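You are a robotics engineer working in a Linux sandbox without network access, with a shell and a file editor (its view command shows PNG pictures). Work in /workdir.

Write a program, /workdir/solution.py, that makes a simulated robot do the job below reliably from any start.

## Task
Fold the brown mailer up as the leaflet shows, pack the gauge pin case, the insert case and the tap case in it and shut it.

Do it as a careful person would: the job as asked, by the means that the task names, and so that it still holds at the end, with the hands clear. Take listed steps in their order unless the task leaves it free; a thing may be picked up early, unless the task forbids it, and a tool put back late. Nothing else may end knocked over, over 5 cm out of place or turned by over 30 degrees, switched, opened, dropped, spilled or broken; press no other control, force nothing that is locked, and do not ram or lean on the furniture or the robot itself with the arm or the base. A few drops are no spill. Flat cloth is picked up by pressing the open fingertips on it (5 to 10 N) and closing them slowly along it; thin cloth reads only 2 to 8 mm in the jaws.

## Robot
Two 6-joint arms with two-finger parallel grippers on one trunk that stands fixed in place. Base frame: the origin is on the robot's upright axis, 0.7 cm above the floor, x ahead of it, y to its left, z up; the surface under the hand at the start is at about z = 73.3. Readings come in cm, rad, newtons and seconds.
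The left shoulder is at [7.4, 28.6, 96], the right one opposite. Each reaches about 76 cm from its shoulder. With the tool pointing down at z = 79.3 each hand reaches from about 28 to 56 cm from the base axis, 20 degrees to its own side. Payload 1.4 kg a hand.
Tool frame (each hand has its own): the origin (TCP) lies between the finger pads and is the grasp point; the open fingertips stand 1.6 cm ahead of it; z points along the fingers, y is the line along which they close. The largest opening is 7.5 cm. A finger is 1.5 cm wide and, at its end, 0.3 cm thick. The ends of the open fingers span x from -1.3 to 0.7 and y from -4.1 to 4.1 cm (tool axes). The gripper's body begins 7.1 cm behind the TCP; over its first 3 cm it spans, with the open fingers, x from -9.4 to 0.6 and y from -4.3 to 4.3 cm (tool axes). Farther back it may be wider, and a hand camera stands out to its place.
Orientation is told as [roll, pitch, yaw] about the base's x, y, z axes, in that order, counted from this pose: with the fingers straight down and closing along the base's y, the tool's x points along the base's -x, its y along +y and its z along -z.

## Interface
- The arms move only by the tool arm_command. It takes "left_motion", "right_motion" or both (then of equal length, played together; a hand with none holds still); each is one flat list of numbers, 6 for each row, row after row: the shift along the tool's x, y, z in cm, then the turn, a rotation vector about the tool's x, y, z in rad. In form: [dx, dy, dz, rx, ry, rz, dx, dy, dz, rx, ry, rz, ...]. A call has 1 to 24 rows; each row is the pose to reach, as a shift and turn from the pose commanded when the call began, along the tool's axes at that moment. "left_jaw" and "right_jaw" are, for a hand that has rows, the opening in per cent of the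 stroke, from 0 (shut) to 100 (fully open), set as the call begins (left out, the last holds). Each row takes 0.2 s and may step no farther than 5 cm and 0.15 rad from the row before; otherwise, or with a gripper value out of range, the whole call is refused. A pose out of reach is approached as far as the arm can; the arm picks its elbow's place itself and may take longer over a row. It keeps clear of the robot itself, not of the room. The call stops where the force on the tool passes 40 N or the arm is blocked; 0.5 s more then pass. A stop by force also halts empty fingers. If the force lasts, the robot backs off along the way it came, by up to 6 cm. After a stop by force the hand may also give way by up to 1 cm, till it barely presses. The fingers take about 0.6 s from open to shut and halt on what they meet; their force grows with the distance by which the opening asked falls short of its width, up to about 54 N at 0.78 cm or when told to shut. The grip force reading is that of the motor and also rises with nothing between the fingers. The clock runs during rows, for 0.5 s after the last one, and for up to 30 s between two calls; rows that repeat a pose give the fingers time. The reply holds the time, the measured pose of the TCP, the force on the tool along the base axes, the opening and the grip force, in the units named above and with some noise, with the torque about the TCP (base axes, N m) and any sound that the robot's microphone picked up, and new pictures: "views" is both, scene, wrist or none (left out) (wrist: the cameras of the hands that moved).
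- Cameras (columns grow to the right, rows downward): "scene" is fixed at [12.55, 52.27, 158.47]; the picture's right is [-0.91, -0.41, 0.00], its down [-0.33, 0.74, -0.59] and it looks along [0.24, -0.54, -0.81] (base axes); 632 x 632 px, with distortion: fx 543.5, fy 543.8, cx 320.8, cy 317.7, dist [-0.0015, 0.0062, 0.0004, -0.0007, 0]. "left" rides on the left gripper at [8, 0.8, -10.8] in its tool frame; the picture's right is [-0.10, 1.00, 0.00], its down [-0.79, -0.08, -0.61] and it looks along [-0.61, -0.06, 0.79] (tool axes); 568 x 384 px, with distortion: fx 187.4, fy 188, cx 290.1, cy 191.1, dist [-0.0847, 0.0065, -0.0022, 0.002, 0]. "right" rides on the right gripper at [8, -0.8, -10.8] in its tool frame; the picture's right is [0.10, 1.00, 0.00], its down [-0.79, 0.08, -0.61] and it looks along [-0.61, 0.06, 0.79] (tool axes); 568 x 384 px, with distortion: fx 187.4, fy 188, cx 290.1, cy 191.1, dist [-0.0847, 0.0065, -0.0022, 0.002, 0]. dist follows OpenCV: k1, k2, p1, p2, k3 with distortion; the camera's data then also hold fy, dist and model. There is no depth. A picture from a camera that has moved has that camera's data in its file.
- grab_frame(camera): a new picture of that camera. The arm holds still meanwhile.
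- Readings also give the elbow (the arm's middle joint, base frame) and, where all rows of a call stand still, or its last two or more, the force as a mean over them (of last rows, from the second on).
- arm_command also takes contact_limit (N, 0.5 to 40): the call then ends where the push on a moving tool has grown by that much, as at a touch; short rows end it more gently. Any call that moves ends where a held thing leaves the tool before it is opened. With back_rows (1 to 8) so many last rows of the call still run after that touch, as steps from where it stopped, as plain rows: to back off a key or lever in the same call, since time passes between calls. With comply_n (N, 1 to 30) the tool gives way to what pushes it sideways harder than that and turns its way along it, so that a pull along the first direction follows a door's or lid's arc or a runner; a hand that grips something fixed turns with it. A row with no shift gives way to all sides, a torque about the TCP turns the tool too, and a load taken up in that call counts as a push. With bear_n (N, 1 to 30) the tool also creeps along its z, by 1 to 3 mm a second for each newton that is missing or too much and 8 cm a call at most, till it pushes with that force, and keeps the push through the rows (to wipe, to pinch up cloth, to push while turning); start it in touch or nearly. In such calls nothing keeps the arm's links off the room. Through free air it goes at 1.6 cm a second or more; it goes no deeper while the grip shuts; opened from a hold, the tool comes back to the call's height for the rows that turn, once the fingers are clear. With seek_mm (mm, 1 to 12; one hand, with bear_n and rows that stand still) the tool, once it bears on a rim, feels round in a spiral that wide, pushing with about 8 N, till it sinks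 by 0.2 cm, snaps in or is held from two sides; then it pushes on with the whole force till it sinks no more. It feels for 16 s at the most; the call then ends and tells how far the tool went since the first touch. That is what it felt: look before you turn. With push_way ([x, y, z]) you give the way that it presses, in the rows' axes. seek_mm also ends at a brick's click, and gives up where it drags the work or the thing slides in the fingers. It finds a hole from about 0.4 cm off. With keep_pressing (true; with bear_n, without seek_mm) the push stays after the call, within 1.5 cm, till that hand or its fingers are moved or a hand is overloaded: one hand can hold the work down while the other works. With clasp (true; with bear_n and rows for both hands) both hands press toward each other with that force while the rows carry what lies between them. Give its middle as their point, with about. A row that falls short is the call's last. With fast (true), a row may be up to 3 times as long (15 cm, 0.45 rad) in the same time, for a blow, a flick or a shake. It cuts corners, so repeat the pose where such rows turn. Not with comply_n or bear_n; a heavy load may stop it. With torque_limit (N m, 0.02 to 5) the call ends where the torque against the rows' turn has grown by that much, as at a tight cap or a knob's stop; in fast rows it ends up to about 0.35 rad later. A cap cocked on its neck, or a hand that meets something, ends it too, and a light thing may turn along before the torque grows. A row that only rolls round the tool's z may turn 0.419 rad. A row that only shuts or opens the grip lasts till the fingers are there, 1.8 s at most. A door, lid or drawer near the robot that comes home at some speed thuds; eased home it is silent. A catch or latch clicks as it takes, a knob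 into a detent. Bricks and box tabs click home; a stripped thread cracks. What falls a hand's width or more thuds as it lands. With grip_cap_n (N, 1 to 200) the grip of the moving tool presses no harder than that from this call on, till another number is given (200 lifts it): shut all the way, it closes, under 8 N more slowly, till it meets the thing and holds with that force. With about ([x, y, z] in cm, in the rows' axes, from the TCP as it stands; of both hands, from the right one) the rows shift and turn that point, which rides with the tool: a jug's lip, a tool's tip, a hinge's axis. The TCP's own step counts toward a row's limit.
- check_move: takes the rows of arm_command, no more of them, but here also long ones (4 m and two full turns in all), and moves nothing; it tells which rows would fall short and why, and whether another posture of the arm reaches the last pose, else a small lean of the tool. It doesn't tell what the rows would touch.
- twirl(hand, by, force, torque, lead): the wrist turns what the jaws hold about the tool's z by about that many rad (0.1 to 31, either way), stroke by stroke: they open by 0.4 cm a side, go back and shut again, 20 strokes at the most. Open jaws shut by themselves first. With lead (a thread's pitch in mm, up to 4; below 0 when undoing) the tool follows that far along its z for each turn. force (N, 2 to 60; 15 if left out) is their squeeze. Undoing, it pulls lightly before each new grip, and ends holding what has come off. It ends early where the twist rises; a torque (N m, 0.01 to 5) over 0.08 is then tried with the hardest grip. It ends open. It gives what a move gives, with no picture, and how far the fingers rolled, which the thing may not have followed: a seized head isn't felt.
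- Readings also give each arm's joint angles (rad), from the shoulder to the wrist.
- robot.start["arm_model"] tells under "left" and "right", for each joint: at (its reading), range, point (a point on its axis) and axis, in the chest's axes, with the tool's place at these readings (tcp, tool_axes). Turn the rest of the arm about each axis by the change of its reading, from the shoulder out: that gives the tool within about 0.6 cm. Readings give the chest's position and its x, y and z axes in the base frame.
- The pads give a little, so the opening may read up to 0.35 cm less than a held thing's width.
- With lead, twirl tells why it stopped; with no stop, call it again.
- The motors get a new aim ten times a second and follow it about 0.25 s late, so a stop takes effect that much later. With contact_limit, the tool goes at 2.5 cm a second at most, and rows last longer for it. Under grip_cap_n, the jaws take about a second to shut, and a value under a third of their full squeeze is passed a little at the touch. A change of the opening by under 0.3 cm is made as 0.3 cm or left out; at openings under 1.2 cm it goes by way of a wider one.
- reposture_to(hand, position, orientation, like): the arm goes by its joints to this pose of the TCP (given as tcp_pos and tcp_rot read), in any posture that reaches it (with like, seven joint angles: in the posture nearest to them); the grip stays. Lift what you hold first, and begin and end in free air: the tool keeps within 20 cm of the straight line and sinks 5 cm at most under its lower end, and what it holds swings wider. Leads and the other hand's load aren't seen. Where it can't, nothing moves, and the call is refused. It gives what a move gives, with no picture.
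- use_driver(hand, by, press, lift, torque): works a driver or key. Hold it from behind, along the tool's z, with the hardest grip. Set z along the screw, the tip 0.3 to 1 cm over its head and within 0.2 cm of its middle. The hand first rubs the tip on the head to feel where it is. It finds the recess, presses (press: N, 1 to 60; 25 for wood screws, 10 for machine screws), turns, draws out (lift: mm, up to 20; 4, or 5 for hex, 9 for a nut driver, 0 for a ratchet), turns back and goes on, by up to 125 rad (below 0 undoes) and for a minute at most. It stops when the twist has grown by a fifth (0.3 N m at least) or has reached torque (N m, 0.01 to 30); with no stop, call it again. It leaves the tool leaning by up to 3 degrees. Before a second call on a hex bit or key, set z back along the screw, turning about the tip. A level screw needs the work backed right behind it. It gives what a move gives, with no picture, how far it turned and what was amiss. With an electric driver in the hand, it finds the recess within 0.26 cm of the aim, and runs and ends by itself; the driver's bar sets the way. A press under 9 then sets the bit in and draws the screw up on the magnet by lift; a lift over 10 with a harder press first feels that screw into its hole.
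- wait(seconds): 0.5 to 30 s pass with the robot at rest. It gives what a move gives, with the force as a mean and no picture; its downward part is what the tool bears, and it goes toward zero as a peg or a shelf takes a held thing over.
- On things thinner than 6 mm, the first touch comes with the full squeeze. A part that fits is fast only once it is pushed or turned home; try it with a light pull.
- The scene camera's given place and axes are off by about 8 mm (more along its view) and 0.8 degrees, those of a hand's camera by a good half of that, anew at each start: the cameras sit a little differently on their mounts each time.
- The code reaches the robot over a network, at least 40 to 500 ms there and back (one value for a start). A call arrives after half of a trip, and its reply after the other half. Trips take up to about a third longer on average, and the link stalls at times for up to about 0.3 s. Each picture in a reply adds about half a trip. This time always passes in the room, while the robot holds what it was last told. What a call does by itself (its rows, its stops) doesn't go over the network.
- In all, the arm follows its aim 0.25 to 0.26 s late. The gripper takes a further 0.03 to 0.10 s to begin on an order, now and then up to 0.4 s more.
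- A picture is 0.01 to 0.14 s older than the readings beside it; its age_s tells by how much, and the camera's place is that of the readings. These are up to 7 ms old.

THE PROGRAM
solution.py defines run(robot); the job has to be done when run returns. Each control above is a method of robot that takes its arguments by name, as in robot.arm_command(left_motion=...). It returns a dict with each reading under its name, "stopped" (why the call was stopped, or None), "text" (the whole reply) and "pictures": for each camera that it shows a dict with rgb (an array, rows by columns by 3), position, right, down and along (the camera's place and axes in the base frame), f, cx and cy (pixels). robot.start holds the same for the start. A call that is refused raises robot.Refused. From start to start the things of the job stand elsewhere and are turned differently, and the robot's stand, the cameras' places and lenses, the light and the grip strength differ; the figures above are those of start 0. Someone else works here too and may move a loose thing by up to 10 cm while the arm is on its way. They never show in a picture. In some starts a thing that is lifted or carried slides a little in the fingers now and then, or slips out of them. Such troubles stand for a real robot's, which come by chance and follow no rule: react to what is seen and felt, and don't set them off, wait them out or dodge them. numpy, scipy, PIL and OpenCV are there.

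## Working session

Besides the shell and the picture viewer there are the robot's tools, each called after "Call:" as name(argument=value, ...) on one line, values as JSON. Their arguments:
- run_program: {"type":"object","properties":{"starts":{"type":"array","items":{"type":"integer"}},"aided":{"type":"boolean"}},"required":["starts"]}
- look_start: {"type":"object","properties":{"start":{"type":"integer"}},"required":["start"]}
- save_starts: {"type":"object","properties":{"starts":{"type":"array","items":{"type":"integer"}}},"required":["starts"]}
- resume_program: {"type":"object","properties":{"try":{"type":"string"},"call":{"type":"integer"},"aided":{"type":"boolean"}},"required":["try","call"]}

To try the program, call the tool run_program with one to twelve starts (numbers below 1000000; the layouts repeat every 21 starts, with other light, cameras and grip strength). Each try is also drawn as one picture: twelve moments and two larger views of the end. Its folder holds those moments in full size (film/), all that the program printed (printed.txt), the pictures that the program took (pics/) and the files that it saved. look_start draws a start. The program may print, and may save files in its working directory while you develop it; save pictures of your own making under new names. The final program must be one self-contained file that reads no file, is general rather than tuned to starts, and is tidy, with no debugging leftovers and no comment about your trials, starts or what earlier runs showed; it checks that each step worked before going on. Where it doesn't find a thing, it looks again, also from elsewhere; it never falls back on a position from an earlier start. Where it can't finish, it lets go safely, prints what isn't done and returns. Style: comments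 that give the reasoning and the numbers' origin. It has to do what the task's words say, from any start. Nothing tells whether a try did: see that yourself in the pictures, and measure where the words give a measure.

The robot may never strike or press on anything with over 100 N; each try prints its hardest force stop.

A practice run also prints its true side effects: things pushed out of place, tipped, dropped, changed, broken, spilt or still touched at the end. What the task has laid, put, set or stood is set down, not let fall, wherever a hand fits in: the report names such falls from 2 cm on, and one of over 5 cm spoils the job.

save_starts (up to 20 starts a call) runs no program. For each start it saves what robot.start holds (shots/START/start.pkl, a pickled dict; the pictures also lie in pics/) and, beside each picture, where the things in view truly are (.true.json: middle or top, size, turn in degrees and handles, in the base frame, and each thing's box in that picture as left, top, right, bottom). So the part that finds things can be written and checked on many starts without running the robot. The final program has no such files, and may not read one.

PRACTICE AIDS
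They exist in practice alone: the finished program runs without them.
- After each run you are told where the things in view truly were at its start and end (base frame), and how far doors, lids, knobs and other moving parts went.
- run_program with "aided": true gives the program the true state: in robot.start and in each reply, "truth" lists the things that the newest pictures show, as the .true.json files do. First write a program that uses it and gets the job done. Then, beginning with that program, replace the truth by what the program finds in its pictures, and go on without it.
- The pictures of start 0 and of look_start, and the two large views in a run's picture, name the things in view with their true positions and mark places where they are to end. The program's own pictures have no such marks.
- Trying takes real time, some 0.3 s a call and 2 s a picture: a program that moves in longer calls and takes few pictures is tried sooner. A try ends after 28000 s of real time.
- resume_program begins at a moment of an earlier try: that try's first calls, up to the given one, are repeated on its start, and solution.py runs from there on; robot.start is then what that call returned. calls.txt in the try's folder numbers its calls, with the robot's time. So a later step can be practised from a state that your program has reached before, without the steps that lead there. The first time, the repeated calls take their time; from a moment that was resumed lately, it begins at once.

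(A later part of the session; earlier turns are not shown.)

View /workdir/tmp/a.png

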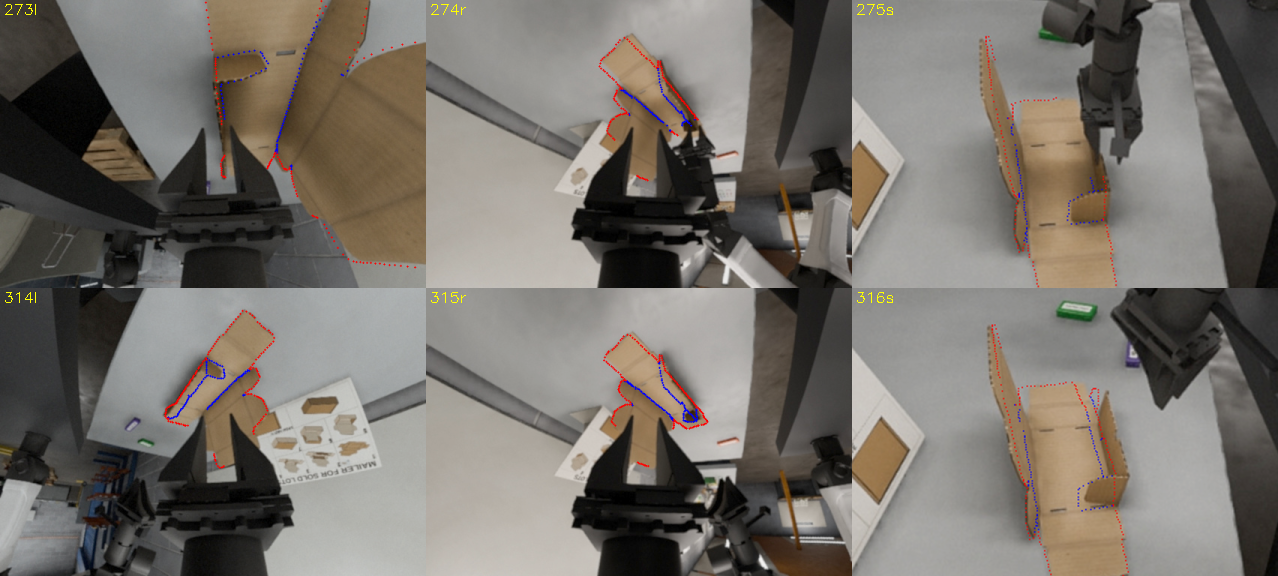

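```bash
cd /workdir; awk '/^class Tracker/{f=1} f' src/b_vision.py; sed -n 195,211p src/d_survey.py; grep -n "^WIDE" src/*.py
```

```text
class Tracker:
    """A Kalman filter over all that the pictures can tell.

    It holds each arm's joint offsets (a steady part, and one that drifts with the posture), how
    each camera sits, the bench's height, and the mailer's pose and crease angles.
    """

    AT = spans(left_offset=6, left_drift=6, left_mount=6, right_offset=6, right_drift=6, right_mount=6,
               scene=6, bench=1, place=3, lift=3, creases=len(CREASES))
    DRIFT = np.radians(vec(0.12, 0.15, 0.15, 0.25, 0.25, 0.3))

    def __init__(self, start, poses):
        self.bench = Bench()
        self.grey, self.given, self.posture = {}, {}, {}
        for name, picture in start["pictures"].items():
            view = View(name, picture)
            p, R = poses[name][:2] if name in SIDE else (np.zeros(3), np.eye(3))
            self.given[name] = ((view.p - p) @ R, R.T @ view.R)
        self.begin()

    def begin(self):
        """Starts afresh, with the spreads that the robot's description names."""
        arm = np.r_[np.radians([0.7, 0.7, 0.7, 1.8, 1.8, 1.8]), self.DRIFT, [0.5] * 3, [0.007] * 3]
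        spread = np.r_[arm, arm, [1.0] * 3, [0.014] * 3, 1.0, np.full(6 + len(CREASES), 0.002)]
        self.x = np.zeros(len(spread))
        self.x[self.AT["bench"]] = Bench().z
        self.P = np.diag(spread ** 2)
        self.refresh()

    def part(self, name):
        return self.x[self.AT[name]]

    def offset(self, side):
        """True joint angles minus their readings."""
        return self.part(side + "_offset") + self.part(side + "_drift")

    def refresh(self):
        (x, y, yaw), (lift, roll, pitch) = self.part("place"), self.part("lift")
        self.bench.z = self.part("bench")[0]
        self.mailer = Mailer(vec(x, y, self.bench.z + HALF_CARD + lift), turn([roll, pitch, 0]) @ turn(yaw * UP),
                             dict(zip(CREASES, np.degrees(self.part("creases")))))

    def reset(self, index, value, spread):
        self.x[index] = value
        self.P[index, :] = self.P[:, index] = 0
        self.P[index, index] = np.square(spread)
        self.refresh()

    def crease_index(self, name):
        return self.AT["creases"][CREASES.index(name)]

    def assume(self, angles, spread=3.0):
        for name, angle in angles.items():
            self.reset(self.crease_index(name), np.radians(angle), np.radians(spread))

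    def expect(self, mailer, spread):
        """Sets the floor's pose. Off the bench, its height and tilt are uncertain too."""
        lift = np.r_[mailer.p[2] - self.bench.z - HALF_CARD, turn_of(mailer.R @ turn(-mailer.place[2] * UP))[:2]]
        aloft = norm(lift * [1, 20, 20]) > 0.8
        self.reset(self.AT["place"], mailer.place, spread * vec(1, 1, 0.08))
        self.reset(self.AT["lift"], lift * aloft, vec(0.8, 0.06, 0.06) * aloft + 0.002)

    def moved_to(self, side, q):
        """The drift is forgotten over about a radian of joint travel."""
        keep = np.exp(-norm(q - self.posture.get(side, q)))
        at = self.AT[side + "_drift"]
        self.posture[side] = q
        self.x[at] *= keep
        self.P[at, :] *= keep
        self.P[:, at] *= keep
        self.P[at, at] += (1 - keep ** 2) * self.DRIFT ** 2

    def aim(self, view):
        """Puts a view's camera where it is believed to be. Returns the state's entries that move
        it, and for each the twist (turn, shift of the origin) that it gives the camera."""
        p, R = self.given[view.name]
        if view.name in SIDE:
            arm = chain(view.name, view.q + self.offset(view.name))
            error, pivot, M = self.part(view.name + "_mount"), arm.p, arm.R
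            view.p = pivot + M @ turn(error[3:]) @ (p + error[:3])
        else:
            error, M = self.part("scene"), np.eye(3)
            view.p = pivot = p + error[:3]
        view.R = M @ turn(error[3:]) @ R
        twists = np.r_[np.c_[np.zeros((3, 3)), M.T], np.c_[M.T, np.cross(pivot, M.T)]]
        if view.name not in SIDE:
            return self.AT["scene"], twists
        joints = np.c_[arm.axes, np.cross(arm.points, arm.axes)]
        return np.concatenate([self.AT[view.name + k] for k in ("_offset", "_drift", "_mount")]), \
            np.r_[joints, joints, twists]

    def view(self, name, picture, spheres):
        view = View(name, picture, self.grey.get(name))
        view.q = self.posture.get(name)
        self.aim(view)
        view.mask_out(spheres, self.bench)
        return view

    def find_fingertips(self, view, opening):
        """The open fingertips, a known way apart, show where the camera sits on its hand."""
        self.aim(view)
        arm = chain(view.name, view.q + self.offset(view.name))
        found, scores = zip(*(fingertip_pixel(view, arm, opening, sign) for sign in (1, -1)))
        if min(scores) < 0.8:
            return None
        corners = arm.p + vec((0.55, opening / 2 + 0.07, 0), (0.55, -opening / 2 - 0.07, 0)) @ arm.R.T
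        off_ray = [np.eye(3) - np.outer(ray, ray) for ray in view.rays(np.array(found))]
        camera = np.linalg.solve(sum(off_ray), sum(M @ corner for M, corner in zip(off_ray, corners)))
        return self.part(view.name + "_mount")[:3] + (camera - view.p) @ arm.R

    def search_place(self, views, shift, swing, panels):
        """The place, within so much of the believed one, at which the mailer's panels show as card in all views."""
        points = self.mailer.spread(FACE_POINT, FACE_PANEL)[panels[FACE_PANEL]] - self.mailer.p

        def rate(tries):
            moved = points @ turn(-tries[:, 2:] * UP) + self.mailer.p + (tries * [1, 1, 0])[:, None]
            votes = np.hstack([sample(view.vote, view.project(moved) / GRID) for view in views])
            # Bench where card should be speaks clearly; card may be any panel, so it counts less.
            return np.minimum(votes, 0.25 * votes).sum(-1)

        return self.part("place") + best_within(rate, vec(shift, shift, swing), vec(1, 1, 0.08))

    def likeliest(self, views, shapes, moving):
        """Of shapes that differ in the moving panels, the one that agrees best with the pictures."""
        scores = np.zeros(len(shapes))
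        corners = np.concatenate([shape.point(PANELS[name].outline, name)
                                  for shape in shapes[::4] + shapes[-1:] for name in np.array(NAMES)[moving]])
        for view in views:
            rays, vote = view.rays(view.pixels).reshape(-1, 3), view.vote.ravel()
            middle = unit(unit(corners - view.p).mean(0))
            near = (vote != 0) & (rays @ middle > (unit(corners - view.p) @ middle).min() - 0.005)
            rays, vote, light = rays[near], vote[near], view.light[::GRID, ::GRID].ravel()[near]
            behind, steady = card_hits(self.mailer, view.p, rays, ~moving)
            pixel = norm(corners - view.p).mean() / view.f[0]
            for k, shape in enumerate(shapes):
                # Each panel should show as card, and in one shade; its edges should show as edges.
                depth, panel = card_hits(shape, view.p, rays, moving)
                panel = np.where(depth < behind, panel, steady)
                area = vote[panel >= 0].sum()
                for index in np.unique(panel[(panel >= 0) & (vote > 0.5)]):
                    shades = light[(panel == index) & (vote > 0.5)]
                    area -= 0.8 * np.minimum(abs(shades - np.median(shades)) / 0.25, 1).sum()
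                edges = visible_edges(shape, view, moving)
                distinct = np.unique(np.int32(edges.uv * pixel / 0.5) @ [1, 9999], return_index=True)[1]
                strength = edge_strength(view, edges, int(np.clip(0.15 / pixel, 2, 4))).max(1, initial=0)[distinct]
                scores[k] += area * (GRID * pixel) ** 2 + 0.6 * (np.minimum(strength, 1) - 0.5).sum()
        self.scores = scores #dbg
        return shapes[np.argmax(scores)]

    def choose(self, views, folds):
        """Of several settings of the same creases, takes the one that suits the pictures best."""
        best = self.likeliest(views, [self.mailer.bent(fold) for fold in folds], swinging(folds[0]))
        self.assume({name: best.angles[name] for name in folds[0]}, 4.0)

    def fit(self, views, reaches=(0.8, 0.5, 0.3, 0.25)):
        """Pulls the whole state to the edges found within so many cm of the expected ones.
        Returns the share of the outline that was found."""
        prior, known = self.x.copy(), np.linalg.inv(self.P)
        for reach in reaches:
            H, g = known.copy(), known @ (prior - self.x)
            matched, expected = 0, 1
            for view in views:
                index, twists = self.aim(view)
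                edges = visible_edges(self.mailer, view)
                if len(edges.uv) < 5:
                    continue
                miss, found = (self.edge_misses if reach < 3 else self.outline_misses)(view, edges, reach)
                # Each edge point's motion across its line of sight, for each entry of the state.
                lever = np.c_[np.cross(edges.point, edges.across), edges.across]
                J = np.zeros((len(miss), len(self.x)))
                J[:, index] = -lever @ twists.T
                self.fill_mailer_columns(J, edges)
                # Neighbouring points err alike, so each counts as a ninth of a measurement.
                error = np.hypot(0.05, 0.5 * norm(edges.point - view.p) / view.f[0]) * np.where(edges.silhouette, 1, 2)
                weight = found / (1 + (miss / np.maximum(reach / 3, error)) ** 2) / (3 * error) ** 2
                H += J.T @ (J * weight[:, None])
                g += J.T @ (weight * miss)
                matched += (found & edges.silhouette & (abs(miss) < 0.2)).sum()
                expected += edges.silhouette.sum()
            self.x += np.linalg.solve(H, g)
            self.refresh()
        self.P = np.linalg.inv(H)
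        for view in views:
            self.aim(view)
        return matched / expected

    @staticmethod
    def edge_misses(view, edges, reach):
        """How far (cm) across each expected edge the best real one lies, and whether there is one."""
        scale = ((view.project(edges.point + 0.05 * edges.across) - edges.uv) * edges.normal).sum(-1) / 0.05
        limit = np.clip(reach * scale, 2.5, 30)
        steps = np.arange(-int(limit.max()) - 1, int(limit.max()) + 2)
        strength = edge_strength(view, edges, steps[-1])
        at = np.argmax(strength * np.maximum(1 - 0.5 * (steps / limit[:, None]) ** 2, 0) * (abs(steps) <= limit[:, None]), 1)
        rows, at = np.arange(len(at)), np.clip(at, 1, len(steps) - 2)
        before, peak, after = (strength[rows, at + k] for k in (-1, 0, 1))
        fraction = np.clip((after - before) / np.maximum(4 * peak - 2 * before - 2 * after, 1e-3), -1, 1)
        return (steps[at] + fraction) / scale, peak > 0.5

    @staticmethod
    def outline_misses(view, edges, reach):
        """The same, by turning the camera till the whole outline has card inside and none outside. The error
        of its given axes can come to several cm on the bench, and that far off one edge is taken for another."""
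        points = (edges.point - view.p + vec(-0.8, 0.8)[:, None, None] * edges.across)[:, None, edges.silhouette]

        def rate(tries):
            inner, outer = sample(view.vote, view.project(points @ turn(tries) + view.p) / GRID)
            return (inner - outer).sum(-1)

        step = np.ones(3) / norm(edges.point - view.p).mean()
        error = turn(best_within(rate, reach * step, step))
        return dot((edges.point - view.p) @ error, edges.across), edges.silhouette

    def fill_mailer_columns(self, J, edges):
        mailer = self.mailer
        moment = np.cross(edges.point - mailer.p, edges.across)
        J[:, self.AT["bench"]] = edges.across[:, 2:]
        J[:, self.AT["place"]] = np.c_[edges.across[:, :2], moment[:, 2]]
        J[:, self.AT["lift"]] = np.c_[edges.across[:, 2], moment[:, :2]]
        for name in CREASES:
            panel = PANELS[name]
            axis = mailer.frames[name][1] @ vec(panel.outward[1], -panel.outward[0], 0)
            on = CARRIED[name][edges.panel]
            arm = edges.point[on] - mailer.point(panel.outward * panel.crease, name)
            J[on, self.crease_index(name)] = np.cross(arm, edges.across[on]) @ axis
    tracker.fit([scene], WIDEST)
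    find_bench_edge(tracker, every)
    find_leaflet(cell, scene)
    for name in CASES:
        find_case(cell, every, name)
    cell.surveyed = True
    tell(cell,'survey'); print('  edge',cell.bench.edge,round(cell.bench.slope,2),'leaflet',cell.obstacles['leaflet'][:,0].min(initial=99)-3); [tellcase(cell,n) for n in cell.cases]


WIDE = (2.5, 1.5, 1.0, 0.6, 0.4, 0.25, 0.25)
WIDEST = (9.0, *WIDE)


def anywhere(crease, low, high):
    return [{crease: angle} for angle in np.arange(low, high + 1, 3.0)]


src/d_survey.py:204:WIDE = (2.5, 1.5, 1.0, 0.6, 0.4, 0.25, 0.25)
src/d_survey.py:205:WIDEST = (9.0, *WIDE)
```

```bash
cd /workdir; ls; ls dev; wc -l src/*; cat src/d_survey.py | sed -n 150,300p
```

```text
bak
dev
pics
runs
shots
solution.py
src
start0
tmp
aid.py
b.sh
cal1.py
cal2.py
cal3.py
col.py
common.py
cover.py
cs.py
cst.py
dbg.py
dry.py
dryall.sh
e1.py
e2.py
e3.py
e4.py
e5.py
e6.py
e7.py
e8.py
ears.py
ed.py
env.py
fin.py
fmap.py
geo.py
guard.py
harness.py
inb.py
kin.py
l.sh
late.py
lay.py
lib0.py
logs.py
m1.py
meet.py
mk.py
mkcs.py
mont.py
mp.py
mt.py
o.sh
off.py
ortho.py
out.sh
out.txt
outline.py
pics.py
pin.py
pl.py
pnp.py
prys.py
q.sh
r.sh
resurvey.py
rm.py
rp.py
s.sh
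scan.py
seat.py
shv.py
sides.py
sl.py
spots.py
st.py
stress.py
sysid.py
t.py
t2.py
tab.py
top.py
top2.py
top3.py
tr.py
tx.py
v.py
vis0.py
wan.py
x1.py
x10.py
x2.py
x3.py
x4.py
x5.py
x6.py
x7.py
x8.py
x9.py
xa.py
xb.py
xr.py
xs.py
xt.py
zoom.py
   285 src/a_base.py
   438 src/b_vision.py
   295 src/c_motion.py
   232 src/d_survey.py
   356 src/e_plan.py
   185 src/f_walls.py
   209 src/g_sides.py
   310 src/h_cases.py
   181 src/i_lid.py
    90 src/y_job.py
    12 src/z_run.py
  2593 total
    """Looks for a case where it was, and where its colour shows most. False if it isn't seen well."""
    height = CASES[name].size[2]
    sightings = {view: sighting(cell, view, name, cell.bench.z + height) for view in views}
    plan = from_above(cell.tracker, views, lambda view: cv2.blur(sightings[view].paint ** 2, (5, 5)), height / 2)
    plan = cv2.GaussianBlur(plan * cell.free, (0, 0), 2.0)
    peaks = (plan == cv2.dilate(plan, np.ones((7, 7)))) & (plan >= 0.15 * plan.max())
    spots = [vec(*spot, cell.bench.z) for spot in PLAN[peaks][np.argsort(-plan[peaks])[:3]]]
    known = vec(*cell.cases[name].p[:2], cell.bench.z) if name in cell.cases else spots[0]
    fits = [fit_case(name, sightings.values(), spot + 2 * HALF_CARD * in_box(cell.mailer, spot) * UP, known)
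            for spot in [known] + [spot for spot in spots if norm(spot - known) > 2]]
    case, match = max(fits, key=lambda fit: fit[1])
    cell.cmatch = match #dbg
    if match > 0.2:
        note_case(cell, name, case)
    return match > 0.2


def survey(cell):
    """Finds the flat blank, and uses it as a chart to measure the errors of arms and cameras."""
    tracker = cell.tracker
    tracker.begin()
    for side in sorted(SIDE, key=lambda side: -SIDE[side] * cell.pose(side).p[1]):
        cell.travel(side, Pose(*chain(side, PARKED)[:2]), STROKE)
    rounds = [cell.views()]
    tracker.grey = {view.name: view.grey for view in rounds[0]}
    for z, x, tip in (((0, -0.3, -1), (0, 1, 0), (38, 12, 12)), ((0.7, -0.4, -1), (0, 1, 0), (34, 12, 14)),
                      ((0.3, -0.8, -1), (-1, 0, 0), (40, 11, 12)), ((0.3, -0.2, -1), (-1, 0.6, 0), (44, 12, 9))):
        for side, s in SIDE.items():
            flip = vec(1, s, 1)
            cell.travel(side, Pose(tip * flip + cell.bench.z * UP, axes(z * flip, x * flip)))
        rounds.append(cell.views(*SIDE))
    for k, side in enumerate(SIDE):
        mounts = [tracker.find_fingertips(views[k], cell.arms[side].opening) for views in rounds]
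        mounts = [mount for mount in mounts if mount is not None]
        if mounts:
            tracker.reset(tracker.AT[side + "_mount"][:3], np.median(mounts, 0), 0.06)
    every = sum(rounds, [])
    tracker.reset(tracker.AT["place"], find_blank(tracker, every), [2, 2, 0.1])
    for views in rounds:
        for view in views[:2]:
            tracker.moved_to(view.name, view.q)
        cell.match = tracker.fit(views[:2], WIDEST if views is rounds[0] else WIDE); print('  round',round(cell.match,2))
        if cell.match < 0.6 - 0.03 * cell.failures:
            raise Trouble("the blank was not seen well, or has been moved meanwhile")
    scene = rounds[0][2]
    tracker.fit([scene], WIDEST)
    find_bench_edge(tracker, every)
    find_leaflet(cell, scene)
    for name in CASES:
        find_case(cell, every, name)
    cell.surveyed = True
    tell(cell,'survey'); print('  edge',cell.bench.edge,round(cell.bench.slope,2),'leaflet',cell.obstacles['leaflet'][:,0].min(initial=99)-3); [tellcase(cell,n) for n in cell.cases]


WIDE = (2.5, 1.5, 1.0, 0.6, 0.4, 0.25, 0.25)
WIDEST = (9.0, *WIDE)


def anywhere(crease, low, high):
    return [{crease: angle} for angle in np.arange(low, high + 1, 3.0)]


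def look(cell, *doubts, shift=0.4):
    """Brings the mailer's state up to date. It may have slid by `shift`, and each doubt lists the
    settings that some creases may have. Where it isn't there, it is sought farther afield."""
    tracker, views = cell.tracker, cell.views()
    steady = ~swinging(name for folds in doubts for name in folds[0])
    before, results = (tracker.x, tracker.P), []
    for reach, swing in ((shift, 0.1 * shift), (13, 0.8)):
        tracker.x, tracker.P = before[0].copy(), before[1].copy()
        tracker.refresh()
        place = tracker.search_place(views, reach, swing, steady) if reach >= 1 else tracker.part("place")
        tracker.reset(tracker.AT["place"], place, min(reach, 2) * vec(1, 1, 0.08))
        for folds in doubts:
            tracker.choose(views, folds)
        results.append((tracker.fit(views, WIDE[1 + (reach < 1):]), tracker.x, tracker.P))
        if results[-1][0] > 0.6:
            break
    cell.match, tracker.x, tracker.P = max(results, key=lambda result: result[0])
    tracker.refresh()
    for name, case in list(cell.inside.items()):
        note_case(cell, name, Case(cell.mailer.point(case.p), case.yaw + cell.mailer.place[2]))
    return views
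```

```bash
cd /workdir; cat src/b_vision.py
```

```text
# ------------------------------------------------------------------ pictures

GRID = 4   # every fourth pixel is enough to compare areas


def sample(image, uv):
    """The image at the pixels uv (..., 2); zero beyond its border."""
    flat = np.clip(uv, -9, 3000).astype(np.float32).reshape(-1, 2)
    count = len(flat)
    rows = np.resize(flat, (count // 1024 + 1, 1024, 2))
    values = cv2.remap(image, rows, None, cv2.INTER_LINEAR)
    return values.reshape((-1,) + image.shape[2:])[:count].reshape(uv.shape[:-1] + image.shape[2:])


class View:
    """One picture, its camera, and how much each pixel looks like card."""

    def __init__(self, name, picture, grey=None):
        self.name, self.rgb = name, picture["rgb"]
        self.p = np.array(picture["position"], float)
        self.R = axes(picture["along"], picture["right"])
        self.f = vec(picture["f"], picture.get("fy", picture["f"]))
        self.centre = vec(picture["cx"], picture["cy"])
        self.dist = np.array(picture.get("dist", np.zeros(5)), float)
        logs = np.log(cv2.GaussianBlur(self.rgb.astype(np.float32), (0, 0), 0.8) + 8)
        self.light = logs.mean(-1)
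        tint = logs[..., :2] - logs[..., 1:]
        self.grey = self.commonest_tint(tint) if grey is None else grey
        self.red, self.yellow = np.moveaxis(tint - self.grey, -1, 0)
        # Against the grey bench, card has 0.2 to 0.7 more log(red / blue), whatever the light.
        self.card = np.clip((self.red + self.yellow) / 0.33, 0, 1) * (self.red > -0.15)
        rows, columns = self.light.shape
        self.pixels = np.stack(np.meshgrid(np.arange(0, columns, GRID), np.arange(0, rows, GRID)), -1)

    def commonest_tint(self, tint):
        """The camera's colour cast: the bench is the commonest bright, nearly grey thing."""
        pale = tint[(self.light > 4.7) & (norm(tint) < 0.16)]
        if len(pale) < 500:
            return np.zeros(2, np.float32)
        grey = np.median(pale, 0)
        for _ in range(3):
            grey = np.median(pale[norm(pale - grey) <= np.median(norm(pale - grey))], 0)
        return grey

    def project(self, points):
        local = (points - self.p) @ self.R
        x, y = np.moveaxis(local[..., :2] / np.maximum(local[..., 2:], 0.05), -1, 0)
        k1, k2, p1, p2, _ = self.dist
        r2 = np.minimum(x * x + y * y, 9)
        gain = 1 + k1 * r2 + k2 * r2 * r2 + np.clip(2 * p1 * y + 2 * p2 * x, -0.1, 0.1)
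        return np.stack([x * gain + p2 * r2, y * gain + p1 * r2], -1) * self.f + self.centre

    def rays(self, uv):
        flat = ((uv - self.centre) / self.f).reshape(-1, 1, 2)
        xy = cv2.undistortPointsIter(flat, np.eye(3), self.dist, None, None, (cv2.TERM_CRITERIA_COUNT, 12, 0))
        return unit(np.c_[xy[:, 0], np.ones(len(xy))] @ self.R.T).reshape(uv.shape[:-1] + (3,))

    def on_level(self, rays, z):
        """Where rays meet the level z; very far off if they don't."""
        return self.p + rays * ((z - self.p[2]) / np.minimum(rays[..., 2:], -1e-3))

    def footprint(self, point):
        """How long a stretch of a level surface one pixel covers there."""
        return norm(point - self.p) ** 2 / (self.f[0] * max(self.p[2] - point[2], 1))

    def mask_out(self, spheres, bench):
        """Marks what the robot hides, and weighs each pixel: +1 card, -1 no card, 0 unknown."""
        self.grid = self.rays(self.pixels)
        offset = spheres[:, :3] - self.p
        far, radius = norm(offset), spheres[:, 3] + 0.4 + 0.012 * norm(offset)
        seen = (far > radius + 0.5) & (offset @ self.R[:, 2] > 1)
        limit = np.sqrt(1 - (radius[seen] / far[seen]) ** 2)
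        self.clear = np.float32(~(self.grid @ unit(offset[seen]).T > limit).any(-1))
        vote = np.clip(4 * self.card[::GRID, ::GRID] - 2, -1, 1)
        # Beyond the bench much is brown: the floor, pallets, the leaflet's drawings.
        vote[(vote > 0) & ~bench.holds(self.on_level(self.grid, bench.z))] *= 0.1
        self.vote = vote * self.clear * (self.light[::GRID, ::GRID] > 3.3)


def outline_samples():
    """Points every 6 mm along the cut edges and creases: place, outward normal, panel, is-crease."""
    rows = []
    for index, (name, panel) in enumerate(PANELS.items()):
        children = [k for k, child in enumerate(PANELS.values()) if child.parent == name]
        for a, b in zip(panel.outline, np.roll(panel.outline, -1, 0)):
            along = unit(b - a)
            outward = np.cross(along, UP)
            for at in np.arange(0.3, norm(b - a) - 0.15, 0.6):
                point = a + along * at
                x, y, _ = np.int32((point + 0.3 * outward) * 10 + 300)
                if not PANEL_MASKS[children, y, x].any():
                    rows.append((*point, *outward, index, abs(point @ panel.outward - panel.crease) < 0.01))
    rows = np.array(rows)
    return rows[:, :3], rows[:, 3:6], rows[:, 6].astype(int), rows[:, 7] > 0


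def carried_by(crease):
    """Which panels swing with a crease."""
    def hangs_on(name):
        return name == crease or (name is not None and hangs_on(PANELS[name].parent))
    return np.array([hangs_on(name) for name in NAMES])


EDGE_POINT, EDGE_OUT, EDGE_PANEL, EDGE_IS_CREASE = outline_samples()
FACE_POINT, FACE_PANEL = (EDGE_POINT - 0.4 * EDGE_OUT)[::2], EDGE_PANEL[::2]
CARRIED = {name: carried_by(name) for name in CREASES}
EVERY_PANEL = np.ones(len(NAMES), bool)


def swinging(creases):
    return np.any([~EVERY_PANEL] + [CARRIED[name] for name in creases], 0)


def card_hits(mailer, origin, rays, panels=EVERY_PANEL):
    """How far each ray goes before it meets one of the panels, and which."""
    depth, panel = np.full(len(rays), np.inf), np.full(len(rays), -1)
    for k in np.flatnonzero(panels):
        start, way = (origin - mailer.origins[k]) @ mailer.axes[k], rays @ mailer.axes[k]
        far = -start[2] / (way[:, 2] + 1e-12)
        x, y = np.clip((start[:2] + way[:, :2] * far[:, None]) * 10 + 300.5, 0, 599).astype(int).T
        hit = PANEL_MASKS[k, y, x] & (far > 0) & (far < depth)
        depth[hit], panel[hit] = far[hit], k
    return depth, panel


Edges = namedtuple("Edges", "point uv normal across panel silhouette")


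def visible_edges(mailer, view, panels=EVERY_PANEL):
    """The mailer's edges as a camera should see them."""
    angle = np.array([0] + [mailer.angles[name] for name in CREASES])[EDGE_PANEL]
    keep = panels[EDGE_PANEL] & (~EDGE_IS_CREASE | (abs(angle) > 30))
    panel = EDGE_PANEL[keep]
    M = mailer.axes[panel]
    point = mailer.spread(EDGE_POINT[keep], panel)
    outward = np.einsum("nij,nj->ni", M, EDGE_OUT[keep])
    face, along, sight = M[:, :, 2], np.cross(M[:, :, 2], outward), unit(point - view.p)
    across = unit(np.cross(along, sight))
    across *= np.sign((across * outward).sum(-1, keepdims=True))
    # A cut edge shows by its outer corner, a crease where the card's near face ends.
    corner = np.where(EDGE_IS_CREASE[keep], -(face * sight).sum(-1), (face * across).sum(-1))
    far = norm(point - view.p)
    depth = card_hits(mailer, view.p, np.r_[sight, unit(point + 0.55 * across - view.p)])[0]
    point = point + HALF_CARD * np.sign(corner)[:, None] * face
    uv = view.project(point)
    tangent = view.project(point + 0.05 * along) - uv
    normal = unit(tangent[:, ::-1] * [1, -1])
    normal *= np.sign(((view.project(point + 0.05 * across) - uv) * normal).sum(-1, keepdims=True))
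    seen = (depth[:len(far)] > far - 0.25) & (sample(view.clear, uv / GRID) > 0.99) & (sight @ view.R[:, 2] > 0.4)
    return Edges(*(part[seen] for part in (point, uv, normal, across, panel, np.isinf(depth[len(far):]))))


def edge_strength(view, edges, reach):
    """How much like the expected edge the picture looks, pixel by pixel across each edge."""
    steps = np.arange(-reach - 1, reach + 2)
    line = edges.uv[:, None] + steps[:, None] * edges.normal[:, None]
    aside = 2.0 * edges.normal[:, None, ::-1] * [1, -1]
    uv = np.stack([line - aside, line, line + aside])
    card, light = sample(view.card, uv).mean(0), sample(view.light, uv).mean(0)
    clear = sample(view.clear, uv / GRID).min(0) > 0.99
    colour = (card[:, :-2] - card[:, 2:]) / 0.3 * edges.silhouette[:, None]
    shade = abs(light[:, :-2] - light[:, 2:]) / 0.2
    # Where the colour changes it alone counts: flutes and shadows make false steps in the shade.
    strength = np.where(colour.max(1, keepdims=True, initial=0) > 0.7, colour, shade)
    return strength * (clear[:, :-2] & clear[:, 2:])


def best_within(rate, span, step):
    """The three numbers within a span that rate best. A step of each makes a difference of about 1 cm."""
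    rng = np.random.default_rng(0)
    tries = np.r_[np.zeros((1, 3)), rng.uniform(-1, 1, (int(200 + 3.2 * np.prod(span / step)), 3)) * span]
    for scatter in (1.2, 0.6, 0.3, 0):
        best = tries[np.argsort(np.square(tries / span).sum(-1) - rate(tries))[:12]]
        tries = np.r_[best, np.repeat(best, 25, 0) + rng.normal(0, scatter, (300, 3)) * step]
    return best[0]


def fingertip_pixel(view, pose, opening, sign):
    """Where one fingertip's corner shows: the best match of a dark wedge near its nominal place."""
    wedge = vec((0.55, 0.03, 0), (0.55, 0.2, 0), (0.6, 0.65, -2.4), (-2.8, 0, -2.4), (-0.7, 0, -0.15))
    uv = view.project(pose.p + ((wedge + [0, opening / 2, 0]) * [1, sign, 1]) @ pose.R.T)
    zoom, half, reach = 4, 8, 18
    template = np.ones((2 * half * zoom + 1,) * 2, np.float32)
    cv2.fillConvexPoly(template, cv2.convexHull(np.int32(np.round((uv - uv[0] + half) * zoom))), 0)
    ticks = np.arange(-(half + reach) * zoom, (half + reach) * zoom + 1) / zoom
    patch = sample(np.exp(view.light), uv[0] + np.stack(np.meshgrid(ticks, ticks), -1))
    match = cv2.matchTemplate(patch, cv2.GaussianBlur(template, (0, 0), zoom), cv2.TM_CCOEFF_NORMED)
    _, score, _, at = cv2.minMaxLoc(match)
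    return uv[0] + np.array(at) / zoom - reach, score


# ------------------------------------------------------------------ keeping track

class Bench:
    """The work top: its height, its near edge (x = edge + slope * y), and its free depth."""

    def __init__(self):
        self.z, self.edge, self.slope, self.depth = 74.0, 15.0, 0.0, 65.0

    def inward(self, points):
        return points[..., 0] - self.edge - self.slope * points[..., 1]

    def holds(self, points):
        return (self.inward(points) > 1) & (self.inward(points) < self.depth) & (abs(points[..., 1] - 5) < 63)


def spans(**sizes):
    ends = np.cumsum(list(sizes.values()))
    return {name: np.arange(end - size, end) for (name, size), end in zip(sizes.items(), ends)}


class Tracker:
    """A Kalman filter over all that the pictures can tell.

    It holds each arm's joint offsets (a steady part, and one that drifts with the posture), how
    each camera sits, the bench's height, and the mailer's pose and crease angles.
    """

    AT = spans(left_offset=6, left_drift=6, left_mount=6, right_offset=6, right_drift=6, right_mount=6,
               scene=6, bench=1, place=3, lift=3, creases=len(CREASES))
    DRIFT = np.radians(vec(0.12, 0.15, 0.15, 0.25, 0.25, 0.3))

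    def __init__(self, start, poses):
        self.bench = Bench()
        self.grey, self.given, self.posture = {}, {}, {}
        for name, picture in start["pictures"].items():
            view = View(name, picture)
            p, R = poses[name][:2] if name in SIDE else (np.zeros(3), np.eye(3))
            self.given[name] = ((view.p - p) @ R, R.T @ view.R)
        self.begin()

    def begin(self):
        """Starts afresh, with the spreads that the robot's description names."""
        arm = np.r_[np.radians([0.7, 0.7, 0.7, 1.8, 1.8, 1.8]), self.DRIFT, [0.5] * 3, [0.007] * 3]
        spread = np.r_[arm, arm, [1.0] * 3, [0.014] * 3, 1.0, np.full(6 + len(CREASES), 0.002)]
        self.x = np.zeros(len(spread))
        self.x[self.AT["bench"]] = Bench().z
        self.P = np.diag(spread ** 2)
        self.refresh()

    def part(self, name):
        return self.x[self.AT[name]]

    def offset(self, side):
        """True joint angles minus their readings."""
        return self.part(side + "_offset") + self.part(side + "_drift")

    def refresh(self):
        (x, y, yaw), (lift, roll, pitch) = self.part("place"), self.part("lift")
        self.bench.z = self.part("bench")[0]
        self.mailer = Mailer(vec(x, y, self.bench.z + HALF_CARD + lift), turn([roll, pitch, 0]) @ turn(yaw * UP),
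                             dict(zip(CREASES, np.degrees(self.part("creases")))))

    def reset(self, index, value, spread):
        self.x[index] = value
        self.P[index, :] = self.P[:, index] = 0
        self.P[index, index] = np.square(spread)
        self.refresh()

    def crease_index(self, name):
        return self.AT["creases"][CREASES.index(name)]

    def assume(self, angles, spread=3.0):
        for name, angle in angles.items():
            self.reset(self.crease_index(name), np.radians(angle), np.radians(spread))

    def expect(self, mailer, spread):
        """Sets the floor's pose. Off the bench, its height and tilt are uncertain too."""
        lift = np.r_[mailer.p[2] - self.bench.z - HALF_CARD, turn_of(mailer.R @ turn(-mailer.place[2] * UP))[:2]]
        aloft = norm(lift * [1, 20, 20]) > 0.8
        self.reset(self.AT["place"], mailer.place, spread * vec(1, 1, 0.08))
        self.reset(self.AT["lift"], lift * aloft, vec(0.8, 0.06, 0.06) * aloft + 0.002)

    def moved_to(self, side, q):
        """The drift is forgotten over about a radian of joint travel."""
        keep = np.exp(-norm(q - self.posture.get(side, q)))
        at = self.AT[side + "_drift"]
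        self.posture[side] = q
        self.x[at] *= keep
        self.P[at, :] *= keep
        self.P[:, at] *= keep
        self.P[at, at] += (1 - keep ** 2) * self.DRIFT ** 2

    def aim(self, view):
        """Puts a view's camera where it is believed to be. Returns the state's entries that move
        it, and for each the twist (turn, shift of the origin) that it gives the camera."""
        p, R = self.given[view.name]
        if view.name in SIDE:
            arm = chain(view.name, view.q + self.offset(view.name))
            error, pivot, M = self.part(view.name + "_mount"), arm.p, arm.R
            view.p = pivot + M @ turn(error[3:]) @ (p + error[:3])
        else:
            error, M = self.part("scene"), np.eye(3)
            view.p = pivot = p + error[:3]
        view.R = M @ turn(error[3:]) @ R
        twists = np.r_[np.c_[np.zeros((3, 3)), M.T], np.c_[M.T, np.cross(pivot, M.T)]]
        if view.name not in SIDE:
            return self.AT["scene"], twists
        joints = np.c_[arm.axes, np.cross(arm.points, arm.axes)]
        return np.concatenate([self.AT[view.name + k] for k in ("_offset", "_drift", "_mount")]), \
            np.r_[joints, joints, twists]

    def view(self, name, picture, spheres):
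        view = View(name, picture, self.grey.get(name))
        view.q = self.posture.get(name)
        self.aim(view)
        view.mask_out(spheres, self.bench)
        return view

    def find_fingertips(self, view, opening):
        """The open fingertips, a known way apart, show where the camera sits on its hand."""
        self.aim(view)
        arm = chain(view.name, view.q + self.offset(view.name))
        found, scores = zip(*(fingertip_pixel(view, arm, opening, sign) for sign in (1, -1)))
        if min(scores) < 0.8:
            return None
        corners = arm.p + vec((0.55, opening / 2 + 0.07, 0), (0.55, -opening / 2 - 0.07, 0)) @ arm.R.T
        off_ray = [np.eye(3) - np.outer(ray, ray) for ray in view.rays(np.array(found))]
        camera = np.linalg.solve(sum(off_ray), sum(M @ corner for M, corner in zip(off_ray, corners)))
        return self.part(view.name + "_mount")[:3] + (camera - view.p) @ arm.R

    def search_place(self, views, shift, swing, panels):
        """The place, within so much of the believed one, at which the mailer's panels show as card in all views."""
        points = self.mailer.spread(FACE_POINT, FACE_PANEL)[panels[FACE_PANEL]] - self.mailer.p

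        def rate(tries):
            moved = points @ turn(-tries[:, 2:] * UP) + self.mailer.p + (tries * [1, 1, 0])[:, None]
            votes = np.hstack([sample(view.vote, view.project(moved) / GRID) for view in views])
            # Bench where card should be speaks clearly; card may be any panel, so it counts less.
            return np.minimum(votes, 0.25 * votes).sum(-1)

        return self.part("place") + best_within(rate, vec(shift, shift, swing), vec(1, 1, 0.08))

    def likeliest(self, views, shapes, moving):
        """Of shapes that differ in the moving panels, the one that agrees best with the pictures."""
        scores = np.zeros(len(shapes))
        corners = np.concatenate([shape.point(PANELS[name].outline, name)
                                  for shape in shapes[::4] + shapes[-1:] for name in np.array(NAMES)[moving]])
        for view in views:
            rays, vote = view.rays(view.pixels).reshape(-1, 3), view.vote.ravel()
            middle = unit(unit(corners - view.p).mean(0))
            near = (vote != 0) & (rays @ middle > (unit(corners - view.p) @ middle).min() - 0.005)
            rays, vote, light = rays[near], vote[near], view.light[::GRID, ::GRID].ravel()[near]
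            behind, steady = card_hits(self.mailer, view.p, rays, ~moving)
            pixel = norm(corners - view.p).mean() / view.f[0]
            for k, shape in enumerate(shapes):
                # Each panel should show as card, and in one shade; its edges should show as edges.
                depth, panel = card_hits(shape, view.p, rays, moving)
                panel = np.where(depth < behind, panel, steady)
                area = vote[panel >= 0].sum()
                for index in np.unique(panel[(panel >= 0) & (vote > 0.5)]):
                    shades = light[(panel == index) & (vote > 0.5)]
                    area -= 0.8 * np.minimum(abs(shades - np.median(shades)) / 0.25, 1).sum()
                edges = visible_edges(shape, view, moving)
                distinct = np.unique(np.int32(edges.uv * pixel / 0.5) @ [1, 9999], return_index=True)[1]
                strength = edge_strength(view, edges, int(np.clip(0.15 / pixel, 2, 4))).max(1, initial=0)[distinct]
                scores[k] += area * (GRID * pixel) ** 2 + 0.6 * (np.minimum(strength, 1) - 0.5).sum()
        self.scores = scores #dbg
        return shapes[np.argmax(scores)]

    def choose(self, views, folds):
        """Of several settings of the same creases, takes the one that suits the pictures best."""
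        best = self.likeliest(views, [self.mailer.bent(fold) for fold in folds], swinging(folds[0]))
        self.assume({name: best.angles[name] for name in folds[0]}, 4.0)

    def fit(self, views, reaches=(0.8, 0.5, 0.3, 0.25)):
        """Pulls the whole state to the edges found within so many cm of the expected ones.
        Returns the share of the outline that was found."""
        prior, known = self.x.copy(), np.linalg.inv(self.P)
        for reach in reaches:
            H, g = known.copy(), known @ (prior - self.x)
            matched, expected = 0, 1
            for view in views:
                index, twists = self.aim(view)
                edges = visible_edges(self.mailer, view)
                if len(edges.uv) < 5:
                    continue
                miss, found = (self.edge_misses if reach < 3 else self.outline_misses)(view, edges, reach)
                # Each edge point's motion across its line of sight, for each entry of the state.
                lever = np.c_[np.cross(edges.point, edges.across), edges.across]
                J = np.zeros((len(miss), len(self.x)))
                J[:, index] = -lever @ twists.T
                self.fill_mailer_columns(J, edges)
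                # Neighbouring points err alike, so each counts as a ninth of a measurement.
                error = np.hypot(0.05, 0.5 * norm(edges.point - view.p) / view.f[0]) * np.where(edges.silhouette, 1, 2)
                weight = found / (1 + (miss / np.maximum(reach / 3, error)) ** 2) / (3 * error) ** 2
                H += J.T @ (J * weight[:, None])
                g += J.T @ (weight * miss)
                matched += (found & edges.silhouette & (abs(miss) < 0.2)).sum()
                expected += edges.silhouette.sum()
            self.x += np.linalg.solve(H, g)
            self.refresh()
        self.P = np.linalg.inv(H)
        for view in views:
            self.aim(view)
        return matched / expected

    @staticmethod
    def edge_misses(view, edges, reach):
        """How far (cm) across each expected edge the best real one lies, and whether there is one."""
        scale = ((view.project(edges.point + 0.05 * edges.across) - edges.uv) * edges.normal).sum(-1) / 0.05
        limit = np.clip(reach * scale, 2.5, 30)
        steps = np.arange(-int(limit.max()) - 1, int(limit.max()) + 2)
        strength = edge_strength(view, edges, steps[-1])
        at = np.argmax(strength * np.maximum(1 - 0.5 * (steps / limit[:, None]) ** 2, 0) * (abs(steps) <= limit[:, None]), 1)
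        rows, at = np.arange(len(at)), np.clip(at, 1, len(steps) - 2)
        before, peak, after = (strength[rows, at + k] for k in (-1, 0, 1))
        fraction = np.clip((after - before) / np.maximum(4 * peak - 2 * before - 2 * after, 1e-3), -1, 1)
        return (steps[at] + fraction) / scale, peak > 0.5

    @staticmethod
    def outline_misses(view, edges, reach):
        """The same, by turning the camera till the whole outline has card inside and none outside. The error
        of its given axes can come to several cm on the bench, and that far off one edge is taken for another."""
        points = (edges.point - view.p + vec(-0.8, 0.8)[:, None, None] * edges.across)[:, None, edges.silhouette]

        def rate(tries):
            inner, outer = sample(view.vote, view.project(points @ turn(tries) + view.p) / GRID)
            return (inner - outer).sum(-1)

        step = np.ones(3) / norm(edges.point - view.p).mean()
        error = turn(best_within(rate, reach * step, step))
        return dot((edges.point - view.p) @ error, edges.across), edges.silhouette

    def fill_mailer_columns(self, J, edges):
        mailer = self.mailer
        moment = np.cross(edges.point - mailer.p, edges.across)
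        J[:, self.AT["bench"]] = edges.across[:, 2:]
        J[:, self.AT["place"]] = np.c_[edges.across[:, :2], moment[:, 2]]
        J[:, self.AT["lift"]] = np.c_[edges.across[:, 2], moment[:, :2]]
        for name in CREASES:
            panel = PANELS[name]
            axis = mailer.frames[name][1] @ vec(panel.outward[1], -panel.outward[0], 0)
            on = CARRIED[name][edges.panel]
            arm = edges.point[on] - mailer.point(panel.outward * panel.crease, name)
            J[on, self.crease_index(name)] = np.cross(arm, edges.across[on]) @ axis
```

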